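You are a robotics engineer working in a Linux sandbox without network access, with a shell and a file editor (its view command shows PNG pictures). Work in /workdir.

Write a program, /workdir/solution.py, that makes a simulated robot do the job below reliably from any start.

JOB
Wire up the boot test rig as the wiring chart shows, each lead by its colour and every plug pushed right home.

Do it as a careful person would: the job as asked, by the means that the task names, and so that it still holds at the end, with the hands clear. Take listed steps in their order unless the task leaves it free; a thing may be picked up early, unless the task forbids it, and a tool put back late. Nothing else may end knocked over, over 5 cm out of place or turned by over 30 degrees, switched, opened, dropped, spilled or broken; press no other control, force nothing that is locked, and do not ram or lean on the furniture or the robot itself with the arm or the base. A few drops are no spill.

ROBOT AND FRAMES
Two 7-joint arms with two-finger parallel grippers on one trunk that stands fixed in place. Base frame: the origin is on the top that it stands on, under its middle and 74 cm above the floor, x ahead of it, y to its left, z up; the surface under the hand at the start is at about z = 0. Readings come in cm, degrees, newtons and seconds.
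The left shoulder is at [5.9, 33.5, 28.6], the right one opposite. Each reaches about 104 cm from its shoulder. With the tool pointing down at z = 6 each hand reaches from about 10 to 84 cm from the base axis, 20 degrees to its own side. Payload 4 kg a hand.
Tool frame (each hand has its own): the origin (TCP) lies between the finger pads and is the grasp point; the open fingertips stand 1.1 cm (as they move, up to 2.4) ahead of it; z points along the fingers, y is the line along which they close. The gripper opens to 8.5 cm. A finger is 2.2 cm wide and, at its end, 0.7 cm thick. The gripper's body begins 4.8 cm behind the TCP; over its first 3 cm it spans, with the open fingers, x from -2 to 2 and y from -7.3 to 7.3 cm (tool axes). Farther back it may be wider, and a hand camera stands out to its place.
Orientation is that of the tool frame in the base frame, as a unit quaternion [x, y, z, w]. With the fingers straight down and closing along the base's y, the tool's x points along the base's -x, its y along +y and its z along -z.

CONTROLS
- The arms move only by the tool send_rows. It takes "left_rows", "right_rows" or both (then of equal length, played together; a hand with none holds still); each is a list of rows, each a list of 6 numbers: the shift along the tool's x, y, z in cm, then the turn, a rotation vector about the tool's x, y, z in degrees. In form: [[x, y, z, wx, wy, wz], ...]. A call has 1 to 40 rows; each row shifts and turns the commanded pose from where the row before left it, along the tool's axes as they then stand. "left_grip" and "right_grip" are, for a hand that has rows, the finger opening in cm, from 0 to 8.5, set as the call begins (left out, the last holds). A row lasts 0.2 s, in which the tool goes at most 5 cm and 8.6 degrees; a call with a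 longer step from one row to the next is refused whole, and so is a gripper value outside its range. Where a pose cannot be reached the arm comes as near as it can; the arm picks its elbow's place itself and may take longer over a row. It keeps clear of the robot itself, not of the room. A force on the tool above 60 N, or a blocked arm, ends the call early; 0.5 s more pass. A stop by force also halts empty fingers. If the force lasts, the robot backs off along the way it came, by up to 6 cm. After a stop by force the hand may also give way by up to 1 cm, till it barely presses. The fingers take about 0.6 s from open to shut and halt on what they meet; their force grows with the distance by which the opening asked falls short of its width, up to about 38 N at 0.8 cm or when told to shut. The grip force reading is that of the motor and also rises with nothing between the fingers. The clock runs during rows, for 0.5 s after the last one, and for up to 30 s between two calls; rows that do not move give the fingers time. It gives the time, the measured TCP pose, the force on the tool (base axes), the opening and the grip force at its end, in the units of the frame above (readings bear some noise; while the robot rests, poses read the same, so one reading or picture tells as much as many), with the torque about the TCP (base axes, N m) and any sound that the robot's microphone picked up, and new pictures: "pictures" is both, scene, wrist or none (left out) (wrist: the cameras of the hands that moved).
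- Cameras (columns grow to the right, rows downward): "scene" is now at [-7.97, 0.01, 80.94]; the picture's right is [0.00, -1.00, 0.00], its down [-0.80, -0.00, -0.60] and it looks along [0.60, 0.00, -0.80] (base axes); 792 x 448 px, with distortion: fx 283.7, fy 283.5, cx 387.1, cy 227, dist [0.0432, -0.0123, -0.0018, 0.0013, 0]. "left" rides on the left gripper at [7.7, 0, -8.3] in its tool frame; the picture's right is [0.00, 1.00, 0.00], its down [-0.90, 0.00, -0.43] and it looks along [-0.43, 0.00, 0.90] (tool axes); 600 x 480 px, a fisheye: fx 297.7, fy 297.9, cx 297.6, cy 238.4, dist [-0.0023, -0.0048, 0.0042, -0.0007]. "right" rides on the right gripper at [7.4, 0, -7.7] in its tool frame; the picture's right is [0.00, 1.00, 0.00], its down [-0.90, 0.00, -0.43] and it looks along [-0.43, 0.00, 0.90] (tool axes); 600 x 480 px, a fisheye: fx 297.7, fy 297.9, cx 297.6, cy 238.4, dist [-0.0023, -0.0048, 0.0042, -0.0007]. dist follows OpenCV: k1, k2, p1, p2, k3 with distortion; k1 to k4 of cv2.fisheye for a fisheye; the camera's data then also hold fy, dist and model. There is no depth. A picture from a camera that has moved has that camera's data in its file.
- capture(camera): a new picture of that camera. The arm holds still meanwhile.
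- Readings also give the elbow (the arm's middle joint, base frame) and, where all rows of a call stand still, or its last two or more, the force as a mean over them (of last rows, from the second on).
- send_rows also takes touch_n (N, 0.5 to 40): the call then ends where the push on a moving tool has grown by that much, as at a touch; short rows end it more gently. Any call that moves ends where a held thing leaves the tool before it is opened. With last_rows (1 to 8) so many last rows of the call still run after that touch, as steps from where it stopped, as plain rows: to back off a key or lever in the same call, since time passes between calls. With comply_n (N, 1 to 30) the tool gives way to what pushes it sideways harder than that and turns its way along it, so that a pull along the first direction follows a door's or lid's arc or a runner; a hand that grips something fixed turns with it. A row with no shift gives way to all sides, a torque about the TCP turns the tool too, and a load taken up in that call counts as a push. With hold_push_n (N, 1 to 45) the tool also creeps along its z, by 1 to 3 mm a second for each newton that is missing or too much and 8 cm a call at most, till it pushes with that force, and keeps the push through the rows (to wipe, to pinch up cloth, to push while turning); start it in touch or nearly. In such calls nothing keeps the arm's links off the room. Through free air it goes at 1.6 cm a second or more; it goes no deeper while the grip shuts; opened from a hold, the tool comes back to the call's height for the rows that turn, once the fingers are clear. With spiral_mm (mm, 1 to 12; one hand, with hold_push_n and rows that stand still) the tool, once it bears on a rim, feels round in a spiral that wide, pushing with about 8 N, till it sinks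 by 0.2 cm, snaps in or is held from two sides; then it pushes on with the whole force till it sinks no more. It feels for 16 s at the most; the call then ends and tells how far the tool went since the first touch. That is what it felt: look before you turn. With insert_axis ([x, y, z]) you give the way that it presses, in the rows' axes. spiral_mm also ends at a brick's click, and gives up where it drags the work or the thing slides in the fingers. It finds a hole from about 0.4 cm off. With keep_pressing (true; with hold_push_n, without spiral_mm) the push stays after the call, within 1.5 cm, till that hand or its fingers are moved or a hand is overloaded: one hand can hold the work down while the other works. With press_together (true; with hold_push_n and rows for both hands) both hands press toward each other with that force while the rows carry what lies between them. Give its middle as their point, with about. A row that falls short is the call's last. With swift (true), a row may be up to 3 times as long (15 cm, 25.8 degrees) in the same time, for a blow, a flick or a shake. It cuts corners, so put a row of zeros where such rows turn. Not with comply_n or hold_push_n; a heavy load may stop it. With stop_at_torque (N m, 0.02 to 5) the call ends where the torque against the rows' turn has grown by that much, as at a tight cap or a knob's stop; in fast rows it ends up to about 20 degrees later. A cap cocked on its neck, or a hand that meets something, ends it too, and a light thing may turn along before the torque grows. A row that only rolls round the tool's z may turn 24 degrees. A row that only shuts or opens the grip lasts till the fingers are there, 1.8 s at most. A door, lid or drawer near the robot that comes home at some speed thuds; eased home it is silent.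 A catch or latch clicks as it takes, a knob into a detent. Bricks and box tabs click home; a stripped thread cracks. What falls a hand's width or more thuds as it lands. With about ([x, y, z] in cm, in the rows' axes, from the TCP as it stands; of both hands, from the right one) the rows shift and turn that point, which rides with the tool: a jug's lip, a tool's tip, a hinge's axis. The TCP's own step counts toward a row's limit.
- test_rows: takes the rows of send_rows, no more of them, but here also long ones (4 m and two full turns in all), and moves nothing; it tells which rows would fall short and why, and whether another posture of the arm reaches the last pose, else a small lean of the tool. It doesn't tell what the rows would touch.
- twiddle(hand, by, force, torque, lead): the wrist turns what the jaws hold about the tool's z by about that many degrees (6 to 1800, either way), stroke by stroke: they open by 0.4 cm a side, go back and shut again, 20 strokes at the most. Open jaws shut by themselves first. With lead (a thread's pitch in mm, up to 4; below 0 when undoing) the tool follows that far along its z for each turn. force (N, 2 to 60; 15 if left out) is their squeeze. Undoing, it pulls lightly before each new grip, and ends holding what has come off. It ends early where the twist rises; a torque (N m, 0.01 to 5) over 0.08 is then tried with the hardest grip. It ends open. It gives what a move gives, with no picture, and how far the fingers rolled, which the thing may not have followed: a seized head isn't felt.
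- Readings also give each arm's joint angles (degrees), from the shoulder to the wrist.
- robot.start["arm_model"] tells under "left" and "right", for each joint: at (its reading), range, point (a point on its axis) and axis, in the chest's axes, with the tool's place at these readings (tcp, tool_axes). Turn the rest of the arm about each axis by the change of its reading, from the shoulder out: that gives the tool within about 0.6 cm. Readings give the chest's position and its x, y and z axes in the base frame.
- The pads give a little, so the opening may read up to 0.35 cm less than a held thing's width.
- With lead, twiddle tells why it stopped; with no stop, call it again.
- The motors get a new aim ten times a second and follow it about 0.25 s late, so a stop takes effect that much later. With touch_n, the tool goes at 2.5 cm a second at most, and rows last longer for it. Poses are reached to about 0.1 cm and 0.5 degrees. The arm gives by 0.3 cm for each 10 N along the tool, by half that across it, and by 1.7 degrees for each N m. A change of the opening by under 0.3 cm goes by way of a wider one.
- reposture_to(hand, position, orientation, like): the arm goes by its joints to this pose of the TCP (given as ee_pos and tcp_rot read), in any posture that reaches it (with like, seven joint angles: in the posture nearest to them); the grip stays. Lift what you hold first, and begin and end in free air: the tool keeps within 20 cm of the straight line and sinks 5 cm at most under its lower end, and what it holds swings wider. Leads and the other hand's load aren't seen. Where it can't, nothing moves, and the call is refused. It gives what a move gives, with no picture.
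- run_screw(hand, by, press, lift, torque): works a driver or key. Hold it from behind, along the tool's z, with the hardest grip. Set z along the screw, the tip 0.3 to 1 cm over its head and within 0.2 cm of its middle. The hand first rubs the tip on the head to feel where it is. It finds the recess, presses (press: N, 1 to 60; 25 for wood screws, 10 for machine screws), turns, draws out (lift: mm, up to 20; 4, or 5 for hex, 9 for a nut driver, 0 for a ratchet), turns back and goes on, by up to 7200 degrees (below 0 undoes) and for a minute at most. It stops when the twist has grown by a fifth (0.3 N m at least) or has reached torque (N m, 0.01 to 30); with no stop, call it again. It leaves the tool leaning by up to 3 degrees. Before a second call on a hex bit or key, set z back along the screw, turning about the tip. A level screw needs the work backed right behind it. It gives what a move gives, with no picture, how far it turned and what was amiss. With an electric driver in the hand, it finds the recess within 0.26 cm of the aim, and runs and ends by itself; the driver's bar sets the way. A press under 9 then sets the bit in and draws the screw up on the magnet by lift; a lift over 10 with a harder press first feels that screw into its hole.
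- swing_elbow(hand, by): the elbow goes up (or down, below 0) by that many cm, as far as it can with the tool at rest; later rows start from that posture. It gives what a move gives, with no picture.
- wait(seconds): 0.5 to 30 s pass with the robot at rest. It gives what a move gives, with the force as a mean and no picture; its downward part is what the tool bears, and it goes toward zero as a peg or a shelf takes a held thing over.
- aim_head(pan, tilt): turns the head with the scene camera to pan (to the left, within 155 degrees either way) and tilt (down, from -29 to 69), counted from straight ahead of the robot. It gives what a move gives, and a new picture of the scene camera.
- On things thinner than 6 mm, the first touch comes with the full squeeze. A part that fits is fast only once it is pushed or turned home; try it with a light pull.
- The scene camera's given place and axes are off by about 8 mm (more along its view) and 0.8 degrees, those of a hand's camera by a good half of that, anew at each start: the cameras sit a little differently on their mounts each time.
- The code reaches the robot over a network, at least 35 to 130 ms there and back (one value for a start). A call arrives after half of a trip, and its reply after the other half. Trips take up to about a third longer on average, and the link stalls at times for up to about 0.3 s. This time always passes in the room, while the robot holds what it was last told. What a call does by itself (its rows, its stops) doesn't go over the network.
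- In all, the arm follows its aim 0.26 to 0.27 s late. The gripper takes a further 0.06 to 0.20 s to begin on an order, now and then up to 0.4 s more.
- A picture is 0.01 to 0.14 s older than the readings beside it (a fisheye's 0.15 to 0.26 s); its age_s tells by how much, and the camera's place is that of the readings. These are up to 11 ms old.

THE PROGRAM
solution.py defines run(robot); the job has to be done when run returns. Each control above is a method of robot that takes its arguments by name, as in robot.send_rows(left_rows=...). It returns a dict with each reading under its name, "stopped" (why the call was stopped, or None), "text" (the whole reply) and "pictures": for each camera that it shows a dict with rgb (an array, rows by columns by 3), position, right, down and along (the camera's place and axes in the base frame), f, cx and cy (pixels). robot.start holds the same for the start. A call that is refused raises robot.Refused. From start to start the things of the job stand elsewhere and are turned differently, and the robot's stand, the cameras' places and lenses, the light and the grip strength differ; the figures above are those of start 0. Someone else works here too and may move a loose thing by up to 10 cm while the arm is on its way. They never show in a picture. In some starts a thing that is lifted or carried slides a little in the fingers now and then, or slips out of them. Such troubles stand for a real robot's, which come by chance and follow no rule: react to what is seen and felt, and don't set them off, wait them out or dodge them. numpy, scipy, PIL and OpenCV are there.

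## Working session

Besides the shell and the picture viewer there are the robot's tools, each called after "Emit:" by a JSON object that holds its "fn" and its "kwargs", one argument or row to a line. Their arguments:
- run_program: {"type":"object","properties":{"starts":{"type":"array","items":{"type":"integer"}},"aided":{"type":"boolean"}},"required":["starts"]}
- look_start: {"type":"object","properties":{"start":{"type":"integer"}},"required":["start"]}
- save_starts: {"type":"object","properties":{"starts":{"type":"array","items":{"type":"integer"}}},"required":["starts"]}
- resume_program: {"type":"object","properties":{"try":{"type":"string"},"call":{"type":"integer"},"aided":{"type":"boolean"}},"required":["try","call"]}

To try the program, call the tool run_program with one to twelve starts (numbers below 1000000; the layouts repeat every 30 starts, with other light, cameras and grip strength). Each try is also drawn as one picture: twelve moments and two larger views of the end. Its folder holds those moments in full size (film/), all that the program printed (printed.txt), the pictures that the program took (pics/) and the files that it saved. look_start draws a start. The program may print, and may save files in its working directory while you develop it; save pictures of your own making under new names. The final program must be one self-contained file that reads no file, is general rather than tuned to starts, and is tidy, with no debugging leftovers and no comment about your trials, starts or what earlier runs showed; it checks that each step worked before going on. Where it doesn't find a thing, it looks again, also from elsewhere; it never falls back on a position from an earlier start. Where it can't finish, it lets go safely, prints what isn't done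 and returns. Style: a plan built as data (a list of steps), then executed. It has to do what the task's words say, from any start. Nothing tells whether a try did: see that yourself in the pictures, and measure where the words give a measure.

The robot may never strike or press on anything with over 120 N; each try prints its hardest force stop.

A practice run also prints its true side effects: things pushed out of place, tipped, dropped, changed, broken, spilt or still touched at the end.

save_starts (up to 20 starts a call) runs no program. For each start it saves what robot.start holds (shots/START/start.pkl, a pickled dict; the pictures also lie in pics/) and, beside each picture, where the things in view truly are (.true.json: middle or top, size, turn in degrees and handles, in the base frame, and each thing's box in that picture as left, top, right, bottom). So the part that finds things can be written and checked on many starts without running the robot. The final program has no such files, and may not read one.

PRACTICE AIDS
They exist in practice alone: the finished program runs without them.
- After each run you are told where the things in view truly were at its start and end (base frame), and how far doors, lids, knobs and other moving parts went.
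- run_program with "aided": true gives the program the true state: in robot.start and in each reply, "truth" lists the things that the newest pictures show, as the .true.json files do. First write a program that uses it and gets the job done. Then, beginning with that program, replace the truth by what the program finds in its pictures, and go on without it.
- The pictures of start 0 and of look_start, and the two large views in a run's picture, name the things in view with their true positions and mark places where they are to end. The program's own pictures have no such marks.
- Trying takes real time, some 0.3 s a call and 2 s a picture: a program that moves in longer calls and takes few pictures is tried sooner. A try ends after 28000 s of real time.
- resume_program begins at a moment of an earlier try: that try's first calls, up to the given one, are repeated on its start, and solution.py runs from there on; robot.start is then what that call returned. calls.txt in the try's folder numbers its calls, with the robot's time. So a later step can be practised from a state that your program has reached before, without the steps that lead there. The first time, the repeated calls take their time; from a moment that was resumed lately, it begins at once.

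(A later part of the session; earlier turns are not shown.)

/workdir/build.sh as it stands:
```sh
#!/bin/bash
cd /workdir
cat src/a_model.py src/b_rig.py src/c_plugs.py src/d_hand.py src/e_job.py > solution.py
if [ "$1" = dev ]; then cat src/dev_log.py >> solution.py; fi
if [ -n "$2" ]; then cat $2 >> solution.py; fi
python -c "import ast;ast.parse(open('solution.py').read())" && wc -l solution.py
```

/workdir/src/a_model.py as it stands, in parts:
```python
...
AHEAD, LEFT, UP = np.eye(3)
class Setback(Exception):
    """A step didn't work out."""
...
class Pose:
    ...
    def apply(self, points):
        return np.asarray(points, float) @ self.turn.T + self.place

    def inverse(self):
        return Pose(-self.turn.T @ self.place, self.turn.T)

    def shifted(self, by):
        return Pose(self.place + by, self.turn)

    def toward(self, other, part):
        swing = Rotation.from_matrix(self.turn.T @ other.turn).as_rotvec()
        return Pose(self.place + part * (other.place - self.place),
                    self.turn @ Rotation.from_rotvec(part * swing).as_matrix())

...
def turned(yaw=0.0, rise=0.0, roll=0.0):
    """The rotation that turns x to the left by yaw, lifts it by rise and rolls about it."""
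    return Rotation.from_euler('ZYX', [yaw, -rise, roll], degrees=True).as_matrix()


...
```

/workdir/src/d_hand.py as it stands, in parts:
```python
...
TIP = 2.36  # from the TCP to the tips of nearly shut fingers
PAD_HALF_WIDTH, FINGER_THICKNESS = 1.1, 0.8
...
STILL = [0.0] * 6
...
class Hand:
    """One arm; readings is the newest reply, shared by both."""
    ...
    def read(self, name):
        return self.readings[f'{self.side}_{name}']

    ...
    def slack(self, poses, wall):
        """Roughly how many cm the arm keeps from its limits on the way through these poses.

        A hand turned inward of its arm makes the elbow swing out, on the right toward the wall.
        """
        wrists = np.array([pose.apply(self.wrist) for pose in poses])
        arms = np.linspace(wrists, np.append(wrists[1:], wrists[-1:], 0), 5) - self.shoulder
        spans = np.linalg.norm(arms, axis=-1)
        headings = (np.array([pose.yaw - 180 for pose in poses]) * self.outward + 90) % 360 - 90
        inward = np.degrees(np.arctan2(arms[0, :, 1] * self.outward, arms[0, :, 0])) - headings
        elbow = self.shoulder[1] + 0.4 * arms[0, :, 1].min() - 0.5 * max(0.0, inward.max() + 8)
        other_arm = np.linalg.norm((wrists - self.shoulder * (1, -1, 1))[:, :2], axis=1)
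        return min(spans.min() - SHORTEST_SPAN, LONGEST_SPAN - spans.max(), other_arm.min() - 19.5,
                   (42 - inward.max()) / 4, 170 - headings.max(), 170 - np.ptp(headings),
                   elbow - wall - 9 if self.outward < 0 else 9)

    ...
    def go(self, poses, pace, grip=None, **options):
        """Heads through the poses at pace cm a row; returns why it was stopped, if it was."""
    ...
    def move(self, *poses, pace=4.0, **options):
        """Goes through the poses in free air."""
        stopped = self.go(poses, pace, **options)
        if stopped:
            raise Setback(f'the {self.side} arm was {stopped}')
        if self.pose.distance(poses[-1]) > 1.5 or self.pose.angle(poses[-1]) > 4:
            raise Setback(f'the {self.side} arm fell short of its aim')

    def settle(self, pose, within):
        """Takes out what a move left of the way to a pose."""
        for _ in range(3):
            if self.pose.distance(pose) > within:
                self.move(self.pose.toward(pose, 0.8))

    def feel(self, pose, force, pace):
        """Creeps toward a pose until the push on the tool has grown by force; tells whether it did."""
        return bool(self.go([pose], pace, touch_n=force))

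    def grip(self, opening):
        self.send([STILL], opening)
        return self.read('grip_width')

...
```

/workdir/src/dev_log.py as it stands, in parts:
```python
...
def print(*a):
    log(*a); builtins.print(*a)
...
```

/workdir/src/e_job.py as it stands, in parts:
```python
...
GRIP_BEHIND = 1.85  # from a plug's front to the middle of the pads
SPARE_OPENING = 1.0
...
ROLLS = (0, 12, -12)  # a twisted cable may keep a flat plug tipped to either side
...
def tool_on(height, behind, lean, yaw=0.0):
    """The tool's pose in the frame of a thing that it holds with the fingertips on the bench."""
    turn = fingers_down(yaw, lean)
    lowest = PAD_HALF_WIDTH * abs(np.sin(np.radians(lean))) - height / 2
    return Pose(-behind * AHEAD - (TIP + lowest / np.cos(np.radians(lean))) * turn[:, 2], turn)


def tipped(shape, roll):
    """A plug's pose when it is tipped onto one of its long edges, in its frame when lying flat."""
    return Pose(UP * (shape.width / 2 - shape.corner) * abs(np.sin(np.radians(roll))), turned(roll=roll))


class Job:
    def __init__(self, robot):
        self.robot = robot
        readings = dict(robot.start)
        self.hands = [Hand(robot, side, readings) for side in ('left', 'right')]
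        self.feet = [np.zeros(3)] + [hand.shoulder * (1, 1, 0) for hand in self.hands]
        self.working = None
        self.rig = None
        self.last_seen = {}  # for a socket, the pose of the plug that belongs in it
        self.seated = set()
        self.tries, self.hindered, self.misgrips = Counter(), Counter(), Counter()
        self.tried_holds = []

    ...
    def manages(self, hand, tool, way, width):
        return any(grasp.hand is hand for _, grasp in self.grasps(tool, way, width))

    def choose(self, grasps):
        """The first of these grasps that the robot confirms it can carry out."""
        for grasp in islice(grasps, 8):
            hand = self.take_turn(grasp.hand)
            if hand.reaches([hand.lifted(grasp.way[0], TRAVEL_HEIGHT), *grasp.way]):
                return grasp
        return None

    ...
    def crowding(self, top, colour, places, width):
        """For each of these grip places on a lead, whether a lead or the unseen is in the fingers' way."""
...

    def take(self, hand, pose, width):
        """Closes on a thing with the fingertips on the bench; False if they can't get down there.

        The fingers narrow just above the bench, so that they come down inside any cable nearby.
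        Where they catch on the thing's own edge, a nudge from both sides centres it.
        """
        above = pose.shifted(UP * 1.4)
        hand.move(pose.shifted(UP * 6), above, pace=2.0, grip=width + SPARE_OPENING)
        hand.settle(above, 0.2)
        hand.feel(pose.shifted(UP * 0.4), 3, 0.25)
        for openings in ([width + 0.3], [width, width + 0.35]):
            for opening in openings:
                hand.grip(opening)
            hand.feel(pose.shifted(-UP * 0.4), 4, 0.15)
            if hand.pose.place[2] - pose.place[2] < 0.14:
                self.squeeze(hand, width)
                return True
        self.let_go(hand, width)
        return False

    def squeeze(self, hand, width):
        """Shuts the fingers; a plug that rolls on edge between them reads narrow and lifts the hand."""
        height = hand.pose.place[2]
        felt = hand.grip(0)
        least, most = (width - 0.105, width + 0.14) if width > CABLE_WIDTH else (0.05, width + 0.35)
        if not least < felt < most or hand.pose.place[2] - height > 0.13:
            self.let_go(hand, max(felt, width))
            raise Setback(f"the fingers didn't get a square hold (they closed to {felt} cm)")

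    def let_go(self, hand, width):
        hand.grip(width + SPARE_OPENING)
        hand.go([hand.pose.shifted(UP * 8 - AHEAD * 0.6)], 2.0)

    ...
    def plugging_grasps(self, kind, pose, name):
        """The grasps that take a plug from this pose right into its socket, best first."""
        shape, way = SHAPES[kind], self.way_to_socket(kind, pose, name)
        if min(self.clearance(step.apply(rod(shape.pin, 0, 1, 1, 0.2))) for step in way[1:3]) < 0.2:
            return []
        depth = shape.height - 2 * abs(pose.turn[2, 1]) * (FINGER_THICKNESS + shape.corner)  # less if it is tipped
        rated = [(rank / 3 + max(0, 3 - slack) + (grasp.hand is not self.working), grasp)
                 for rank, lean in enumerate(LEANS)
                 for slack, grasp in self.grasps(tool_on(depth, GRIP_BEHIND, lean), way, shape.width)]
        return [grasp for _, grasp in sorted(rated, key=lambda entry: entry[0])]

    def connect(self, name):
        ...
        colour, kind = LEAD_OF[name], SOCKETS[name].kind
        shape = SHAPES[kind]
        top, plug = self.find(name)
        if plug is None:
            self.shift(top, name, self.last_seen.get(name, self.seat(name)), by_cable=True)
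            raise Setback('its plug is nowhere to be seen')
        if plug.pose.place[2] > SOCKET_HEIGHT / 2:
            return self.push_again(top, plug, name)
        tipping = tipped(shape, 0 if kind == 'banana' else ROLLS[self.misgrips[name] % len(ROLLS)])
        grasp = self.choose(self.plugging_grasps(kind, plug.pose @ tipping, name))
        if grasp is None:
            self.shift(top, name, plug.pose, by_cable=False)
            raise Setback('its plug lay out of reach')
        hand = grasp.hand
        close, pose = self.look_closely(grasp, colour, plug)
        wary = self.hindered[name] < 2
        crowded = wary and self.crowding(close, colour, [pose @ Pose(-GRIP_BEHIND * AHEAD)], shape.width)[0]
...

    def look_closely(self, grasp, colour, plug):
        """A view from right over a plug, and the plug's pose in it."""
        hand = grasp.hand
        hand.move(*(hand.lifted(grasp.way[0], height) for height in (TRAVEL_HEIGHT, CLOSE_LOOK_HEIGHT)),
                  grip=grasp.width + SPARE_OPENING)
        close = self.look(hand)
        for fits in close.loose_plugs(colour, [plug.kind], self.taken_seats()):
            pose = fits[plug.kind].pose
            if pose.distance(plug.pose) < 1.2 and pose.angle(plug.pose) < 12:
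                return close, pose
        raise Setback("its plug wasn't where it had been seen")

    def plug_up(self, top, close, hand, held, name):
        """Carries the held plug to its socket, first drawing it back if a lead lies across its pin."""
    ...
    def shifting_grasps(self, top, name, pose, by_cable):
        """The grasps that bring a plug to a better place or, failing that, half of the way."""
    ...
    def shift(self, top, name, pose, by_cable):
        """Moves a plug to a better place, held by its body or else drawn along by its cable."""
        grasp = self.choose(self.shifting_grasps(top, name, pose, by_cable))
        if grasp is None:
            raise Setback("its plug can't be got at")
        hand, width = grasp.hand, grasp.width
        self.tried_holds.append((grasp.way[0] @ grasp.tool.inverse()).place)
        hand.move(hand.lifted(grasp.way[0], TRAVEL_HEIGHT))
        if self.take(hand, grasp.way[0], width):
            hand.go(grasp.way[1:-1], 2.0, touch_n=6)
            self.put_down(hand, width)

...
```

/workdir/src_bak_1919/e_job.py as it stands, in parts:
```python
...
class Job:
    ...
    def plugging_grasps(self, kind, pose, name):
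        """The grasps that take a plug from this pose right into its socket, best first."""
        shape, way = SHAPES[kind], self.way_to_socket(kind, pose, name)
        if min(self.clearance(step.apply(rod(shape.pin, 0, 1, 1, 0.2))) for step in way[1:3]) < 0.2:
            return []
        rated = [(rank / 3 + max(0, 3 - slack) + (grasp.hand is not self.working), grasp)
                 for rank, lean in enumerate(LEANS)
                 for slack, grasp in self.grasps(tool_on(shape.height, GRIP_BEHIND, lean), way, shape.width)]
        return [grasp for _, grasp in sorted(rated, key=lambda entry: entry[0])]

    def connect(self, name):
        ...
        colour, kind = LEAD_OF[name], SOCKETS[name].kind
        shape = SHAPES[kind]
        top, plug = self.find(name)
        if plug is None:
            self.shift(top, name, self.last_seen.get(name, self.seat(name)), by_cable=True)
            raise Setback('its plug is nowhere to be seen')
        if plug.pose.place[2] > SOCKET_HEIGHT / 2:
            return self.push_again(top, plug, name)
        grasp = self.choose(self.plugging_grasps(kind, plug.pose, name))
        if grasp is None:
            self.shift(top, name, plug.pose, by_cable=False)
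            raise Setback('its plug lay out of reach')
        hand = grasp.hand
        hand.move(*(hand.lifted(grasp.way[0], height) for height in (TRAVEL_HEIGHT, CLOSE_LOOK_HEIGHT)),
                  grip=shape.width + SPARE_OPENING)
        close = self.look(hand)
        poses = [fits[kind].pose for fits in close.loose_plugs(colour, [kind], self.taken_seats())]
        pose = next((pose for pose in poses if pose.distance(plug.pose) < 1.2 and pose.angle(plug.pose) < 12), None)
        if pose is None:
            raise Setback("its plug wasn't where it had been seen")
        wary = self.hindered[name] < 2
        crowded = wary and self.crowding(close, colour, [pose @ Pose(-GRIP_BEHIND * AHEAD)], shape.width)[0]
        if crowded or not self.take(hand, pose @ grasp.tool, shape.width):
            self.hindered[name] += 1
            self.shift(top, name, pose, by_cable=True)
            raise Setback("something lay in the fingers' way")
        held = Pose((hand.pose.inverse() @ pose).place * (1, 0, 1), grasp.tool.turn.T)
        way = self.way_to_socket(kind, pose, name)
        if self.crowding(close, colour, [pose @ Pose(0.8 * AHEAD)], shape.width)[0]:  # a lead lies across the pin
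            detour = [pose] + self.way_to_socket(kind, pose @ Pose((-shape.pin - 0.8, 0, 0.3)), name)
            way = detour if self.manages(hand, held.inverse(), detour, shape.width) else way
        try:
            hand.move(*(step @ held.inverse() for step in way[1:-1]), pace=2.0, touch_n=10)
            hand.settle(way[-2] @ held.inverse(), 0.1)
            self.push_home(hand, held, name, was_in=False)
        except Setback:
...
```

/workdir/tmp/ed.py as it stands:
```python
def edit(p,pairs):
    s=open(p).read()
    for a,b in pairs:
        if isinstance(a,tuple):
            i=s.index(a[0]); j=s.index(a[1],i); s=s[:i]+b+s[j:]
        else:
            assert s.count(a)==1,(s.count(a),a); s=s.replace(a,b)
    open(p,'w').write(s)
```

Emit:
{"fn": "run_program", "kwargs": {
  "starts": [67,86,70,72,64,81],
  "aided": true
}}

```text
start 67: the program ran to its end; ended at 1043 s after 599 calls; force stops 0; side effects: none; picture: runs/023_start67/film.png
truly, at the start (base frame, cm): black lead middle [23.4, 20.9, 0.2]; black banana plug middle [34.3, 23.0, 0.6], turned -103.0 degrees; black banana plug middle [32.2, 14.2, 0.6], turned -103.0 degrees; red lead middle [23.4, -7.2, 0.2]; red banana plug middle [32.1, -0.4, 0.6], turned -76.0 degrees; red banana plug middle [34.4, -9.1, 0.6], turned -76.0 degrees; blue lead middle [14.1, -8.3, 0.3]; blue slim usb plug middle [24.1, -4.4, 0.5], turned -92.0 degrees; blue wide usb plug middle [23.6, -13.4, 0.5], turned -94.0 degrees; white lead middle [21.7, -36.2, 0.2]; white slim usb plug middle [27.5, -27.2, 0.4], turned -57.0 degrees; white wide usb plug middle [32.4, -34.7, 0.5], turned -57.0 degrees
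truly, at the end (base frame, cm): black lead middle [29.7, 8.3, 2.8]; black banana plug middle [39.0, 16.9, 5.0], turned -90.0 degrees; black banana plug middle [39.0, 0.0, 5.0], turned -90.0 degrees; red lead middle [29.9, 4.2, 2.6]; red banana plug middle [39.0, 12.1, 5.0], turned -90.0 degrees; red banana plug middle [39.0, -4.5, 5.0], turned -90.0 degrees; blue lead middle [29.6, -16.3, 2.8]; blue slim usb plug middle [38.5, -10.5, 5.1], turned -90.0 degrees; blue wide usb plug middle [38.6, -21.6, 5.0], turned -91.0 degrees; white lead middle [29.3, -32.5, 3.1]; white slim usb plug middle [38.5, -26.4, 5.0], turned -90.0 degrees; white wide usb plug middle [38.6, -38.5, 5.1], turned -90.0 degrees
Plug red into supply +: FAULT dropped at 4
FAULT off aim tester +
Plug red into tester +: its plug didn't snap in
Plug black into tester -: FAULT dropped at 5
Plug black into tester -: its plug lay out of reach
Plug black into supply -: FAULT dropped at 2
Plug black into supply -: its plug lay out of reach
Plug blue into tester USB: something lay in the fingers' way
Plug blue into tester USB: FAULT dropped at 5
Plug blue into tester USB: the fingers didn't get a square hold (they closed to 0.0 cm)
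Plug blue into tester USB: its plug lay out of reach
Plug blue into tester USB: the fingers didn't get a square hold (they closed to 0.0 cm)
Plug white into charger 5V: FAULT dropped at 2
Plug white into charger 5V: its plug lay out of reach
Plug white into charger 5V: the fingers didn't get a square hold (they closed to 1.52 cm)
Plug white into charger 5V: its plug lay out of reach
Plug white into charger 5V: the fingers didn't get a square hold (they closed to 1.53 cm)
Plug white into meter IN: its plug lay out of reach
FAULT off aim meter IN
Plug white into meter IN: its plug didn't snap in
Plug white into meter IN: the fingers didn't get a square hold (they closed to 0.0 cm)
Plug white into meter IN: the fingers didn't get a square hold (they closed to 1.09 cm)
Plug white into charger 5V: its plug lay out of reach
All eight plugs are home.

start 86: the program ran to its end; ended at 2043 s after 1099 calls; force stops 0; side effects: none; picture: runs/023_start86/film.png
truly, at the start (base frame, cm): black lead middle [16.5, 24.1, 0.2]; black banana plug middle [27.6, 23.2, 0.6], turned -118.0 degrees; black banana plug middle [23.3, 15.3, 0.6], turned -118.0 degrees; red lead middle [17.2, 4.8, 0.2]; red banana plug middle [28.0, 7.8, 0.6], turned -98.0 degrees; red banana plug middle [26.7, -1.1, 0.6], turned -98.0 degrees; blue lead middle [19.2, -12.2, 0.2]; blue slim usb plug middle [29.9, -13.1, 0.4], turned -120.0 degrees; blue wide usb plug middle [25.5, -20.9, 0.5], turned -120.0 degrees; white lead middle [18.9, -34.7, 0.2]; white slim usb plug middle [25.7, -26.5, 0.4], turned -65.0 degrees; white wide usb plug middle [29.7, -34.6, 0.5], turned -65.0 degrees
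truly, at the end (base frame, cm): black lead middle [24.7, 8.3, 2.8]; black banana plug middle [34.0, 16.9, 5.0], turned -90.0 degrees; black banana plug middle [34.0, 0.0, 5.0], turned -90.0 degrees; red lead middle [24.7, 3.9, 2.6]; red banana plug middle [34.0, 12.1, 5.0], turned -90.0 degrees; red banana plug middle [34.0, -4.5, 5.0], turned -90.0 degrees; blue lead middle [21.3, -10.1, 1.4]; blue slim usb plug middle [33.4, -10.4, 4.9], turned -94.0 degrees; blue wide usb plug middle [25.2, -8.4, 0.8], turned -89.0 degrees; white lead middle [24.9, -14.2, 2.9]; white slim usb plug middle [33.4, -25.9, 5.0], turned -108.0 degrees; white wide usb plug middle [16.2, -15.8, 0.5], turned -177.0 degrees
h
Plug black into tester -: FAULT dropped at 4
Plug black into tester -: its plug lay out of reach
Plug black into supply -: FAULT dropped at 4
Plug black into supply -: its plug lay out of reach
FAULT off aim tester USB
Plug blue into tester USB: its plug didn't snap in
Plug blue into tester USB: its plug slipped out of the fingers
FAULT off aim meter OUT
Plug blue into meter OUT: its plug didn't snap in
Plug blue into meter OUT: its plug slipped out of the fingers
Plug blue into meter OUT: the fingers didn't get a square hold (they closed to 1.52 cm)
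Plug white into charger 5V: its plug lay out of reach
FAULT off aim charger 5V
Plug white into charger 5V: its plug didn't snap in
Plug white into charger 5V: its plug lay out of reach
Plug white into charger 5V: its plug lay out of reach
Plug white into charger 5V: its plug lay out of reach
Plug blue into tester USB: the fingers didn't get a square hold (they closed to 1.09 cm)
Plug blue into tester USB: its plug lay out of reach
Plug blue into tester USB: something lay in the fingers' way
Plug blue into tester USB: something lay in the fingers' way
Plug blue into meter OUT: the fingers didn't get a square hold (they closed to 1.4 cm)
Plug blue into meter OUT: its plug lay out of reach
Plug blue into meter OUT: the fingers didn't get a square hold (they closed to 1.36 cm)
Plug blue into meter OUT: its plug lay out of reach
Plug blue into meter OUT: its plug didn't snap in
Plug white into charger 5V: its plug lay out of reach
Plug white into charger 5V: its plug lay out of reach
Plug white into charger 5V: its plug lay out of reach
Plug white into charger 5V: its plug lay out of reach
Plug white into charger 5V: its plug lay out of reach
Plug white into charger 5V: its plug lay out of reach
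Plug white into charger 5V: its plug lay out of reach
Plug white into charger 5V: its plug lay out of reach
Plug white into charger 5V: something lay in the fingers' way
Plug white into charger 5V: its plug slipped out of the fingers
Plug white into meter IN: its plug lay out of reach
Plug white into meter IN: its plug lay out of reach
Plug blue into meter OUT: its plug lay out of reach
Plug blue into meter OUT: something lay in the fingers' way
Plug blue into meter OUT: something lay in the fingers' way
Plug blue into meter OUT: the fingers didn't get a square hold (they closed to 0.95 cm)
Plug blue into meter OUT: its plug wasn't where it had been seen
Not done: blue in meter OUT, white in meter IN, white in charger 5V

start 70: the program ran to its end; ended at 1774 s after 1079 calls; force stops 0; side effects: none; picture: runs/023_start70/film.png
truly, at the start (base frame, cm): black lead middle [21.0, 36.8, 0.2]; black banana plug middle [31.7, 40.2, 0.6], turned -96.0 degrees; black banana plug middle [30.7, 31.3, 0.6], turned -96.0 degrees; red lead middle [15.0, 12.6, 0.3]; red banana plug middle [23.1, 20.6, 0.6], turned -69.0 degrees; red banana plug middle [26.0, 12.2, 0.6], turned -68.0 degrees; blue lead middle [17.0, 4.4, 0.3]; blue slim usb plug middle [27.8, 5.2, 0.4], turned -108.0 degrees; blue wide usb plug middle [24.6, -3.2, 0.5], turned -112.0 degrees; white lead middle [16.0, -16.5, 0.2]; white slim usb plug middle [26.6, -18.3, 0.4], turned -125.0 degrees; white wide usb plug middle [21.5, -25.8, 0.5], turned -125.0 degrees
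truly, at the end (base frame, cm): black lead middle [25.1, 24.6, 2.6]; black banana plug middle [34.0, 31.9, 5.0], turned -90.0 degrees; black banana plug middle [34.0, 15.0, 5.0], turned -90.0 degrees; red lead middle [25.4, 16.7, 2.7]; red banana plug middle [34.0, 27.1, 5.0], turned -90.0 degrees; red banana plug middle [34.0, 10.5, 5.0], turned -90.0 degrees; blue lead middle [24.5, -0.3, 2.9]; blue slim usb plug middle [33.5, 4.5, 5.1], turned -90.0 degrees; blue wide usb plug middle [33.6, -6.6, 5.0], turned -91.0 degrees; white lead middle [24.4, -17.2, 2.7]; white slim usb plug middle [33.5, -11.4, 5.0], turned -90.0 degrees; white wide usb plug middle [33.6, -23.5, 5.1], turned -90.0 degrees
Plug red into supply +: its plug lay out of reach
FAULT off aim supply +
Plug red into supply +: its plug didn't snap in
Plug black into tester -: its plug lay out of reach
Plug black into supply -: its plug lay out of reach
Plug black into supply -: its plug can't be got at
Plug black into supply -: something lay in the fingers' way
Plug black into supply -: its plug lay out of reach
Plug black into supply -: something lay in the fingers' way
Plug blue into meter OUT: something lay in the fingers' way
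Plug blue into meter OUT: FAULT dropped at 5
Plug blue into meter OUT: its plug slipped out of the fingers
Plug blue into meter OUT: the fingers didn't get a square hold (they closed to 1.48 cm)
Plug blue into tester USB: something lay in the fingers' way
Plug blue into tester USB: its plug can't be got at
Plug blue into tester USB: its plug can't be got at
Plug blue into tester USB: its plug can't be got at
Plug blue into tester USB: its plug can't be got at
Plug white into charger 5V: its plug lay out of reach
Plug white into charger 5V: FAULT dropped at 2
Plug white into charger 5V: its plug lay out of reach
Plug white into charger 5V: its plug lay out of reach
Plug white into charger 5V: its plug lay out of reach
Plug black into supply -: FAULT dropped at 3
Plug blue into tester USB: its plug can't be got at
Plug blue into tester USB: its plug can't be got at
Plug blue into tester USB: its plug can't be got at
Plug blue into tester USB: its plug can't be got at
Plug blue into tester USB: its plug can't be got at
Plug white into charger 5V: its plug lay out of reach
Plug white into charger 5V: its plug lay out of reach
Plug white into charger 5V: its plug lay out of reach
Plug white into charger 5V: its plug lay out of reach
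Plug white into charger 5V: its plug lay out of reach
Plug blue into tester USB: its plug lay out of reach
Plug blue into tester USB: FAULT dropped at 3
Plug blue into tester USB: the fingers didn't get a square hold (they closed to 1.19 cm)
Plug blue into tester USB: the fingers didn't get a square hold (they closed to 1.18 cm)
Plug white into charger 5V: its plug slipped out of the fingers
Plug white into charger 5V: the fingers didn't get a square hold (they closed to 1.49 cm)
All eight plugs are home.

start 72: the program ran to its end; ended at 755 s after 463 calls; force stops 0; side effects: none; picture: runs/023_start72/film.png
truly, at the start (base frame, cm): black lead middle [26.7, 25.5, 0.2]; black banana plug middle [37.0, 29.8, 0.6], turned -91.0 degrees; black banana plug middle [36.8, 20.8, 0.6], turned -91.0 degrees; red lead middle [27.4, 9.0, 0.2]; red banana plug middle [35.7, 16.3, 0.6], turned -72.0 degrees; red banana plug middle [38.5, 7.8, 0.6], turned -72.0 degrees; blue lead middle [29.4, -11.7, 0.2]; blue slim usb plug middle [39.8, -9.4, 0.4], turned -103.0 degrees; blue wide usb plug middle [38.0, -18.2, 0.5], turned -103.0 degrees; white lead middle [21.8, -34.5, 0.2]; white slim usb plug middle [30.4, -28.1, 0.4], turned -78.0 degrees; white wide usb plug middle [32.4, -36.9, 0.5], turned -78.0 degrees
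truly, at the end (base frame, cm): black lead middle [34.7, 13.4, 2.8]; black banana plug middle [44.0, 21.9, 5.0], turned -90.0 degrees; black banana plug middle [44.0, 5.0, 5.0], turned -90.0 degrees; red lead middle [34.7, 8.8, 2.6]; red banana plug middle [44.0, 17.1, 5.0], turned -90.0 degrees; red banana plug middle [44.0, 0.5, 5.0], turned -90.0 degrees; blue lead middle [34.3, -11.1, 2.9]; blue slim usb plug middle [43.5, -5.5, 5.0], turned -90.0 degrees; blue wide usb plug middle [43.6, -16.6, 5.1], turned -90.0 degrees; white lead middle [34.3, -27.5, 3.0]; white slim usb plug middle [43.5, -21.4, 5.0], turned -90.0 degrees; white wide usb plug middle [43.6, -33.5, 5.1], turned -90.0 degrees
Plug red into tester +: FAULT dropped at 3
Plug red into supply +: FAULT dropped at 3
Plug black into tester -: FAULT dropped at 2
Plug blue into tester USB: FAULT dropped at 3
Plug blue into tester USB: the fingers didn't get a square hold (they closed to 1.08 cm)
Plug blue into tester USB: the fingers didn't get a square hold (they closed to 1.11 cm)
FAULT off aim meter OUT
Plug blue into meter OUT: its plug didn't snap in
Plug blue into meter OUT: the fingers didn't get a square hold (they closed to 1.45 cm)
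Plug blue into meter OUT: the fingers didn't get a square hold (they closed to 1.49 cm)
FAULT off aim meter IN
Plug white into meter IN: its plug didn't snap in
Plug white into meter IN: the fingers didn't get a square hold (they closed to 0.0 cm)
Plug white into meter IN: the fingers didn't get a square hold (they closed to 1.13 cm)
Plug white into charger 5V: FAULT dropped at 4
Plug white into charger 5V: the fingers didn't get a square hold (they closed to 1.49 cm)
Plug white into charger 5V: the fingers didn't get a square hold (they closed to 1.43 cm)
All eight plugs are home.

start 64: the program ran to its end; ended at 458 s after 266 calls; force stops 0; side effects: none; picture: runs/023_start64/film.png
truly, at the start (base frame, cm): black lead middle [29.1, 29.1, 0.2]; black banana plug middle [40.0, 26.8, 0.6], turned -126.0 degrees; black banana plug middle [34.7, 19.5, 0.6], turned -126.0 degrees; red lead middle [30.0, 10.2, 0.2]; red banana plug middle [41.1, 10.5, 0.6], turned -112.0 degrees; red banana plug middle [37.7, 2.1, 0.6], turned -112.0 degrees; blue lead middle [26.1, -4.4, 0.2]; blue slim usb plug middle [36.6, -2.4, 0.4], turned -104.0 degrees; blue wide usb plug middle [34.5, -11.1, 0.5], turned -104.0 degrees; white lead middle [25.6, -27.8, 0.2]; white slim usb plug middle [36.1, -25.7, 0.4], turned -104.0 degrees; white wide usb plug middle [34.1, -34.5, 0.5], turned -104.0 degrees
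truly, at the end (base frame, cm): black lead middle [34.8, 13.3, 2.8]; black banana plug middle [44.0, 21.9, 5.0], turned -90.0 degrees; black banana plug middle [44.0, 5.0, 5.0], turned -90.0 degrees; red lead middle [34.8, 8.9, 2.6]; red banana plug middle [44.0, 17.1, 5.0], turned -90.0 degrees; red banana plug middle [44.0, 0.5, 5.0], turned -90.0 degrees; blue lead middle [34.2, -11.1, 3.1]; blue slim usb plug middle [43.5, -5.5, 5.1], turned -90.0 degrees; blue wide usb plug middle [43.6, -16.6, 5.1], turned -90.0 degrees; white lead middle [34.3, -27.5, 3.0]; white slim usb plug middle [43.5, -21.4, 5.0], turned -90.0 degrees; white wide usb plug middle [43.6, -33.5, 5.1], turned -90.0 degrees
Plug black into tester -: FAULT dropped at 5
Plug black into tester -: its plug lay out of reach
Plug black into supply -: FAULT dropped at 2
Plug black into supply -: its plug lay out of reach
All eight plugs are home.

start 81: the program ran to its end; ended at 718 s after 434 calls; force stops 0; side effects: none; picture: runs/023_start81/film.png
truly, at the start (base frame, cm): black lead middle [17.7, 20.8, 0.2]; black banana plug middle [27.6, 25.8, 0.6], turned -87.0 degrees; black banana plug middle [28.1, 17.6, 0.6], turned -83.0 degrees; red lead middle [26.8, 11.7, 0.2]; red banana plug middle [36.8, 16.6, 0.6], turned -87.0 degrees; red banana plug middle [37.2, 7.6, 0.6], turned -87.0 degrees; blue lead middle [25.1, -14.0, 0.2]; blue slim usb plug middle [32.3, -6.9, 0.4], turned -64.0 degrees; blue wide usb plug middle [36.3, -14.9, 0.5], turned -64.0 degrees; white lead middle [18.1, -22.7, 0.2]; white slim usb plug middle [28.2, -19.3, 0.4], turned -96.0 degrees; white wide usb plug middle [27.4, -28.3, 0.5], turned -96.0 degrees
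truly, at the end (base frame, cm): black lead middle [34.7, 13.3, 2.8]; black banana plug middle [44.0, 21.9, 5.0], turned -90.0 degrees; black banana plug middle [44.0, 5.0, 5.0], turned -90.0 degrees; red lead middle [34.7, 8.8, 2.7]; red banana plug middle [44.0, 17.1, 5.0], turned -90.0 degrees; red banana plug middle [44.0, 0.5, 5.0], turned -90.0 degrees; blue lead middle [34.3, -10.0, 3.1]; blue slim usb plug middle [43.5, -5.5, 5.0], turned -90.0 degrees; blue wide usb plug middle [43.6, -16.6, 5.1], turned -90.0 degrees; white lead middle [34.3, -27.5, 3.1]; white slim usb plug middle [43.5, -21.4, 5.1], turned -89.0 degrees; white wide usb plug middle [43.6, -33.5, 5.0], turned -90.0 degrees
Plug red into tester +: FAULT dropped at 3
Plug red into supply +: FAULT dropped at 3
Plug black into tester -: FAULT dropped at 2
Plug blue into tester USB: FAULT dropped at 3
Plug blue into tester USB: the fingers didn't get a square hold (they closed to 1.08 cm)
Plug blue into tester USB: the fingers didn't get a square hold (they closed to 0.0 cm)
FAULT off aim meter OUT
Plug white into charger 5V: its plug lay out of reach
Plug white into charger 5V: FAULT dropped at 4
Plug white into charger 5V: the right arm was stopped in row 3 (right hand): the arm was blocked (upper arm on something outside); the commanded pose is now the measured one
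Plug white into charger 5V: the fingers didn't get a square hold (they closed to 1.49 cm)
FAULT off aim meter IN
Plug white into meter IN: its plug didn't snap in
Plug white into meter IN: the fingers didn't get a square hold (they closed to 1.11 cm)
Plug white into meter IN: the fingers didn't get a square hold (they closed to 1.14 cm)
All eight plugs are home.
```

```bash
cd /workdir && grep -n "blocked" -B22 -A8 runs/023_start81/log.txt | grep -v loose_plugs | cut -c1-215 | head -60
```

```text
422-      .  486.7 r n1 [ 31.08 -25.33   2.44] yaw -0 w 1.61 F [ 0.8 -0.8 -0.6] q [ 10  32  -9 139  24  11 138]
423-     took True aim [ 31.03 -25.34   2.38]
424-      .  495.4 r n12 [ 41.21 -33.63   9.28] yaw 0 w 1.61 F [-0.1  0.3 -0.1] q [-21  29 -27 120  21  36 160]
425-      .  496.7 r n1 [ 41.21 -33.63   9.27] yaw 0 w 3.46 F [ 1.2  0.  -0.1] q [-21  29 -27 120  21  36 160]
426-      .  497.9 r n1 [ 41.21 -33.62   9.26] yaw 0 w 0.0 F [ 0.8  0.2 -0.2] q [-21  29 -27 120  21  36 160]
427-   > lay_aside charger 5V 
428-Plug white into charger 5V: FAULT dropped at 4
429-   > steady 
430-      .  498.9 r n1 [ 41.21 -33.62   9.26] yaw 0 w 2.59 F [ 0.9 -1.2 -0.5] q [-21  29 -27 120  21  36 160]
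431-      .  499.9 r n2 [ 41.36 -33.59  11.62] yaw 0 w 2.59 F [ 0.7 -0.1  0.4] q [-23  26 -29 118  19  40 162]
432-   > connect charger 5V 
433-   > overview -36.56055942105079 
434-      .  501.8 r n6 [ 43.95 -36.49  17.11] yaw -17 w 2.59 F [ 0.1 -0.5 -0.3] q [-25  36 -26  91  10  76 159]
435-      .  502.6 r n1 [ 43.93 -36.51  17.06] yaw -17 w 2.59 F [ 0.1 -0.3 -0.1] q [-25  36 -26  92  10  76 159] SNAP 41
437-     plug charger 5V wide [ 43.28 -32.44   0.45] 16 score 0.97 true wide err [ 0.03  0.07 -0.05] -0.8 tilt 90
438-     plug meter IN slim [ 29.91 -17.45   0.4 ] 57 score 0.87 true slim err [0.23 0.08 0.  ] -0.7 tilt 90
439-   > plug_in white wide 
440-     in socket white None
441-      .  505.2 r n8 [ 41.4  -33.43  11.33] yaw 15 w 2.59 F [-0.7 -1.3  1.4] q [-57  45 -68 118  40  47 163] ELBOW [21.51, -57.86, 59.14]
442-      .  506.0 r n1 [ 41.44 -33.42  11.35] yaw 15 w 2.59 F [-1.5  0.1  0.7] q [-56  44 -68 118  40  47 163] ELBOW [21.05, -57.73, 59.03] SNAP 42
443-   > take 1.6 
444:      .  508.1 r n5 [ 41.64 -34.05  10.29] yaw 15 w 2.59 F [-0.9  0.2  0.1] q [-55  44 -66 120  42  44 161] ELBOW [21.76, -57.34, 59.23] STOP stopped in row 3 (right hand): the arm was blocked (upper arm on some
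445:Plug white into charger 5V: the right arm was stopped in row 3 (right hand): the arm was blocked (upper arm on something outside); the commanded pose is now the measured one
446-   > steady 
447-      .  508.9 r n1 [ 41.64 -34.02  10.28] yaw 15 w 2.59 F [-0.2  0.4 -0.3] q [-55  44 -66 120  42  44 161] ELBOW [21.65, -57.03, 59.21]
448-      .  509.8 r n1 [ 41.59 -33.96  11.57] yaw 15 w 2.59 F [ 0.5 -0.9 -0.3] q [-57  44 -69 119  42  46 161] ELBOW [20.7, -57.48, 59.24]
449-   > connect charger 5V 
450-   > overview -32.74625380873444 
451-      .  512.1 r n8 [ 44.03 -32.75  16.91] yaw -13 w 2.59 F [-0.5  0.  -0.1] q [-36  48 -62  91  30  83 136]
452-      .  512.9 r n1 [ 44.02 -32.74  16.9 ] yaw -13 w 2.59 F [ 0.   0.2 -0.3] q [-36  48 -62  91  30  83 136] SNAP 43
```

```bash
cd /workdir && grep -n "charger 5V\|tester USB\|took\|SNAP" runs/023_start70/log.txt | grep -v "> connect\|TEXT" | sed -E 's/ +\. +([0-9.]+) (.) .*SNAP/ t\1 \2 SNAP/' | awk 'NR>55' | cut -c1-130 | head -150
```

```text
464: t651.5 l SNAP 36
467:     plug tester USB slim [29.   11.55  0.4 ] 13 score 0.89 true slim err [ 0.17  0.3  -0.3 ] 0.1 tilt 76
471: t654.6 l SNAP 37
478:     took True aim [31.75 -6.46  2.77]
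491: t678.7 l SNAP 38
494:     plug tester USB slim [29.21 11.95  0.4 ] 23 score 0.75 true slim err [ 0.45  0.34 -0.4 ] 7.1 tilt 75
498: t681.9 l SNAP 39
514: t696.2 l SNAP 40
520: t699.3 l SNAP 41
527:     took True aim [31.79 -6.45  2.49]
537: t724.3 l SNAP 42
539:     plug tester USB slim [28.58 11.73  0.4 ] 18 score 0.96 true slim err [-0.14  0.1  -0.4 ] -1.6 tilt 75
541: t727.4 l SNAP 43
542:   > shift tester USB by_cable=True 
550:     took True aim [18.86  5.38  2.36]
557:Plug blue into tester USB: something lay in the fingers' way
564: t758.4 l SNAP 44
566:     plug tester USB slim [6.93 2.36 0.4 ] 112 score 0.84 true slim err [-0.13 -0.13  0.  ] -0.4 tilt 90
569:   > shift tester USB by_cable=False 
570:Plug blue into tester USB: its plug can't be got at
577: t770.3 l SNAP 45
583: t772.7 l SNAP 46
589: t776.9 l SNAP 47
591:     plug tester USB slim [6.75 2.36 0.4 ] 111 score 0.84 true slim err [-0.05  0.04  0.  ] -1.2 tilt 90
594:   > shift tester USB by_cable=False 
595:Plug blue into tester USB: its plug can't be got at
602: t789.7 l SNAP 48
608: t792.1 l SNAP 49
614: t794.9 l SNAP 50
616:     plug tester USB slim [6.88 2.42 0.4 ] 110 score 0.90 true slim err [-0.05 -0.1   0.  ] -1.9 tilt 90
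619:   > shift tester USB by_cable=False 
620:Plug blue into tester USB: its plug can't be got at
627: t806.0 l SNAP 51
633: t808.2 l SNAP 52
639: t812.6 l SNAP 53
641:     plug tester USB slim [6.79 2.34 0.4 ] 112 score 0.88 true slim err [-0.09  0.01  0.  ] -0.4 tilt 90
644:   > shift tester USB by_cable=False 
645:Plug blue into tester USB: its plug can't be got at
654: t832.2 r SNAP 54
656:     plug charger 5V wide [ 22.57 -26.49   0.45] -35 score 0.98 true wide err [-0.06  0.05 -0.05] 0.4 tilt 90
661: t843.4 l SNAP 55
668:     took True aim [ 25.94 -17.83   2.49]
680: t875.0 r SNAP 56
682:     plug charger 5V wide [ 22.6  -26.6    0.45] -42 score 0.97 true wide err [-0.06 -0.06 -0.05] -0.3 tilt 90
683:   > shift charger 5V by_cable=False 
693:     took True aim [ 21.68 -25.76   2.57]
699:Plug white into charger 5V: its plug lay out of reach
708: t917.5 r SNAP 57
710:     plug charger 5V wide [ 24.93 -23.42   0.45] -42 score 0.97 true wide err [-0.02  0.07 -0.05] -0.4 tilt 90
716: t927.7 l SNAP 58
723:     took True aim [ 23.29 -21.95   2.49]
727:   > lay_aside charger 5V 
728:Plug white into charger 5V: FAULT dropped at 2
737: t952.2 r SNAP 59
739:     plug charger 5V wide [ 25.71 -24.31   0.45] -41 score 0.94 true wide err [ 0.17 -0.03 -0.05] 0.4 tilt 90
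742:   > shift charger 5V by_cable=False 
752:     took True aim [ 24.52 -23.29   2.49]
759:Plug white into charger 5V: its plug lay out of reach
768: t994.7 r SNAP 60
770:     plug charger 5V wide [ 28.7  -28.03   0.45] -31 score 0.98 true wide err [-0.06  0.03 -0.05] 0.1 tilt 90
773:   > shift charger 5V by_cable=False 
781:     took True aim [ 27.64 -27.4    2.57]
787:Plug white into charger 5V: its plug lay out of reach
794: t1021.7 r SNAP 61
796:     plug charger 5V wide [ 28.7  -34.22   0.45] -42 score 0.98 true wide err [-0.12  0.01 -0.05] 0.6 tilt 90
799:   > shift charger 5V by_cable=False 
809:     took True aim [ 27.33 -32.97   2.36]
815:Plug white into charger 5V: its plug lay out of reach
822: t1059.2 l SNAP 62
831: t1063.7 l SNAP 63
837:     order ['supply -', 'tester USB', 'charger 5V']
841: t1067.5 l SNAP 64
849: t1077.6 r SNAP 65
856:     took True aim [20.21  7.48  2.49]
870: t1105.2 l SNAP 66
878: t1115.4 r SNAP 67
885:     took True aim [18.99  8.21  2.49]
895: t1152.6 r SNAP 68
901: t1154.8 r SNAP 69
907: t1157.6 r SNAP 70
909:     plug tester USB slim [6.8  2.38 0.4 ] 111 score 0.88 true slim err [-0.05 -0.01  0.  ] -0.9 tilt 90
914:   > shift tester USB by_cable=False 
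915:Plug blue into tester USB: its plug can't be got at
922: t1178.8 l SNAP 71
928: t1181.2 l SNAP 72
934: t1184.2 l SNAP 73
936:     plug tester USB slim [6.88 2.44 0.4 ] 110 score 0.91 true slim err [-0.03 -0.11  0.  ] -1.7 tilt 90
939:   > shift tester USB by_cable=False 
940:Plug blue into tester USB: its plug can't be got at
947: t1199.4 l SNAP 74
953: t1201.7 l SNAP 75
959: t1206.2 l SNAP 76
961:     plug tester USB slim [6.79 2.43 0.4 ] 112 score 0.90 true slim err [-0.   -0.03  0.  ] -0.1 tilt 90
964:   > shift tester USB by_cable=False 
965:Plug blue into tester USB: its plug can't be got at
972: t1219.6 l SNAP 77
978: t1221.8 l SNAP 78
984: t1226.0 l SNAP 79
986:     plug tester USB slim [6.79 2.43 0.4 ] 112 score 0.90 true slim err [-0.01 -0.03  0.  ] -0.4 tilt 90
989:   > shift tester USB by_cable=False 
990:Plug blue into tester USB: its plug can't be got at
997: t1239.6 l SNAP 80
1003: t1241.9 l SNAP 81
1009: t1244.8 l SNAP 82
1011:     plug tester USB slim [6.88 2.41 0.4 ] 110 score 0.90 true slim err [-0.05 -0.1   0.  ] -2.0 tilt 90
1014:   > shift tester USB by_cable=False 
1015:Plug blue into tester USB: its plug can't be got at
1024: t1266.1 r SNAP 83
1026:     plug charger 5V wide [ 28.89 -29.53   0.45] -42 score 0.97 true wide err [ 0.02 -0.03 -0.05] -0.5 tilt 90
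1029:   > shift charger 5V by_cable=False 
1039:     took True aim [ 27.53 -28.28   2.36]
1046:Plug white into charger 5V: its plug lay out of reach
1055: t1307.8 r SNAP 84
1057:     plug charger 5V wide [ 30.08 -32.42   0.45] -36 score 0.98 true wide err [-0.11 -0.   -0.05] -0.2 tilt 90
1060:   > shift charger 5V by_cable=False 
1070:     took True aim [ 28.59 -31.33   2.36]
1077:Plug white into charger 5V: its plug lay out of reach
1086: t1353.3 r SNAP 85
1088:     plug charger 5V wide [ 31.06 -27.4    0.45] -32 score 0.97 true wide err [-0.11  0.06 -0.05] 0.4 tilt 90
1091:   > shift charger 5V by_cable=False 
1102:     took True aim [ 29.49 -26.43   2.36]
1108:Plug white into charger 5V: its plug lay out of reach
1117: t1397.6 r SNAP 86
1119:     plug charger 5V wide [ 30.88 -31.86   0.45] -27 score 0.98 true wide err [-0.02  0.06 -0.05] 0.6 tilt 90
1122:   > shift charger 5V by_cable=False 
1132:     took True aim [ 27.11 -29.88   2.49]
1139:Plug white into charger 5V: its plug lay out of reach
1148: t1441.5 r SNAP 87
1150:     plug charger 5V wide [ 30.94 -27.43   0.45] -28 score 0.97 true wide err [-0.08  0.06 -0.05] 0.0 tilt 90
1153:   > shift charger 5V by_cable=False 
1167:     took False aim [ 18.89 -11.11   2.61]
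1169:Plug white into charger 5V: its plug lay out of reach
1176: t1474.5 l SNAP 88
1185: t1479.0 l SNAP 89
1194: t1487.1 r SNAP 90
1198:     order ['tester USB', 'charger 5V']
1202: t1490.1 r SNAP 91
1210: t1503.8 l SNAP 92
1216: t1506.9 l SNAP 93
1218:     plug tester USB slim [6.8  2.45 0.4 ] 113 score 0.92 true slim err [ 0.04 -0.    0.  ] -1.0 tilt 90
1221:   > shift tester USB by_cable=False 
1229:     took True aim [ 8.68 -2.02  2.36]
1236:Plug blue into tester USB: its plug lay out of reach
1243: t1544.0 l SNAP 94
1245:     plug tester USB slim [15.6   4.68  0.4 ] 53 score 0.99 true slim err [-0.07  0.18  0.  ] 1.1 tilt 90
1249: t1548.0 l SNAP 95
1256:     took True aim [14.38  3.09  2.49]
1260:   > lay_aside tester USB 
1261:Plug blue into tester USB: FAULT dropped at 3
1268: t1569.1 l SNAP 96
```

```bash
cd /workdir && grep -c ELBOW runs/01[7-9]*/log.txt runs/02*/log.txt | grep -v ":0"; grep -c ELBOW runs/01[4-6]*/printed.txt | grep -v ":0"; cat > tmp/e4.py <<'EOF'
import sys; sys.path.insert(0,'tmp')
from ed import edit
edit('src/e_job.py',[
(("def tipped(shape, roll):","class Job:"),
'''def rolled(pose, width, roll):
    """A tool pose with its fingertips on the bench, tipped sideways so that only one of them is."""
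    pivot = Pose(pose.apply(UP * TIP) + UP * 0.4, turned(pose.yaw + 180))
    rise = (width / 2 + FINGER_THICKNESS) * abs(np.sin(np.radians(roll)))
    return pivot @ Pose(UP * rise, turned(roll=roll)) @ pivot.inverse() @ pose


'''),
(("    def take(self, hand, pose, width):","    def squeeze("),
'''    def take(self, hand, pose, width, roll=0):
        """Closes on a thing with the fingertips on the bench; False if they can't get down there.

        The fingers narrow just above the bench, so that they come down inside any cable nearby.
        Where they catch on the thing's own edge, a nudge from both sides centres it. A tipped plug
        is met with the hand rolled alike, held lightly and set flat before it is squeezed.
        """
        entry = rolled(pose, width, roll)
        above = entry.shifted(UP * 1.4)
        hand.move(pose.shifted(UP * 6), above, pace=2.0, grip=width + SPARE_OPENING)
        hand.settle(above, 0.2)
        hand.feel(entry.shifted(UP * 0.4), 3, 0.25)
        for openings in ([width + 0.3], [width, width + 0.35]):
            for opening in openings:
                hand.grip(opening)
            hand.feel(entry.shifted(-UP * 0.4), 4, 0.15)
            if hand.pose.place[2] - entry.place[2] < 0.14:
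                if roll:
                    hand.grip(width - 0.15)
                    hand.go([entry.toward(pose, 0.5), pose.shifted(UP * 0.1), pose.shifted(-UP * 0.3)], 0.15, touch_n=20)
                    hand.feel(pose.shifted(UP * 0.05), 20, 0.15)
                self.squeeze(hand, width)
                return True
        self.let_go(hand, width)
        return False

'''),
("""        depth = shape.height - 2 * abs(pose.turn[2, 1]) * (FINGER_THICKNESS + shape.corner)  # less if it is tipped
""",""),
("tool_on(depth, GRIP_BEHIND, lean), way, shape.width)]","tool_on(shape.height, GRIP_BEHIND, lean), way, shape.width)]"),
(("        tipping = tipped(","    def look_closely("),
'''        grasp = self.choose(self.plugging_grasps(kind, plug.pose, name))
        if grasp is None:
            self.shift(top, name, plug.pose, by_cable=False)
            raise Setback('its plug lay out of reach')
        hand = grasp.hand
        close, pose = self.look_closely(grasp, colour, plug)
        aim, wary = pose @ grasp.tool, self.hindered[name] < 2
        crowded = wary and self.crowding(close, colour, [pose @ Pose(-GRIP_BEHIND * AHEAD)], shape.width)[0]
        rolls = [roll for roll in ROLLS[:1 if kind == 'banana' else None]
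                 if not roll or self.manages(hand, Pose(), [rolled(aim, shape.width, roll)], shape.width)]
        self.grips[name] += 1
        if crowded or self.grips[name] > max(2, len(rolls)) or not self.take(hand, aim, shape.width, rolls[(self.grips[name] - 1) % len(rolls)]):
            self.hindered[name] += 1
            self.shift(top, name, pose, by_cable=True)
            raise Setback("the fingers couldn't get at its plug")
        del self.grips[name]
        held = Pose((hand.pose.inverse() @ pose).place * (1, 0, 1), grasp.tool.turn.T)
        self.plug_up(top, close, hand, held, name)

'''),
("self.tries, self.hindered, self.misgrips =","self.tries, self.hindered, self.grips ="),
("""        grasp = self.choose(self.shifting_grasps(top, name, pose, by_cable))
""","""        del self.grips[name]
        grasp = self.choose(self.shifting_grasps(top, name, pose, by_cable))
"""),
])
edit('src/d_hand.py',[
("""        elbow = self.shoulder[1] + 0.4 * arms[0, :, 1].min() - 0.5 * max(0.0, inward.max() + 8)
""","""        tilt = max(np.degrees(pose.turn[1, 2]) for pose in poses)
        elbow = self.shoulder[1] + 0.4 * arms[0, :, 1].min() - 0.5 * max(0.0, inward.max() + 8) - max(0.0, tilt)
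"""),
("A hand turned inward of its arm makes the elbow swing out","A hand turned or tilted inward of its arm makes the elbow swing out"),
])
EOF
python tmp/e4.py && cat > tmp/exp4.py <<'EOF'
def run(robot):
    hand = Hand.__new__(Hand)
    side = min(('left', 'right'), key=lambda s: robot.start[s + '_ee_pos'][2])
    hand.robot, hand.side, hand.readings, hand.mount = robot, side, dict(robot.start), None
    def true(tag):
        r = hand.send([STILL], pictures='wrist')
        t = [x for x in r['truth'] if 'blue slim' in x['name']][0]
        print(tag, hand.pose.place.round(2), hand.read('force'), hand.read('grip_width'), t['centre'], t['yaw'], t['tilt'], t['foot_top_z'])
        turn = turned(t['yaw'] + 90)
        return Pose(np.array([*t['centre'][:2], 0.4]) + turn[:, 0] * 1.43, turn)
    job = Job.__new__(Job)
    _g = hand.send
    def send(rows, grip=None, **o):
        r = _g(rows, grip, **o)
        if not o.get('pictures'): print('     ', len(rows), grip, hand.pose.place.round(2), round(np.degrees(hand.pose.turn[1, 2]), 1), hand.read('force'), hand.read('grip_width'), hand.read('grasp_force'), (r['stopped'] or '')[:20])
        return r
    hand.send = send
    for roll in (-12, 12, -12):
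        pose = true('start')
        try:
            print(roll, job.take(hand, pose @ tool_on(0.8, GRIP_BEHIND, 8), 1.3, roll))
            true('taken')
            job.let_go(hand, 1.3)
        except Setback as e:
            print(e)
EOF
./build.sh final tmp/exp4.py
```

```text
runs/023_start67/log.txt:11
runs/023_start81/log.txt:5
runs/023_start86/log.txt:13
1185 solution.py
```

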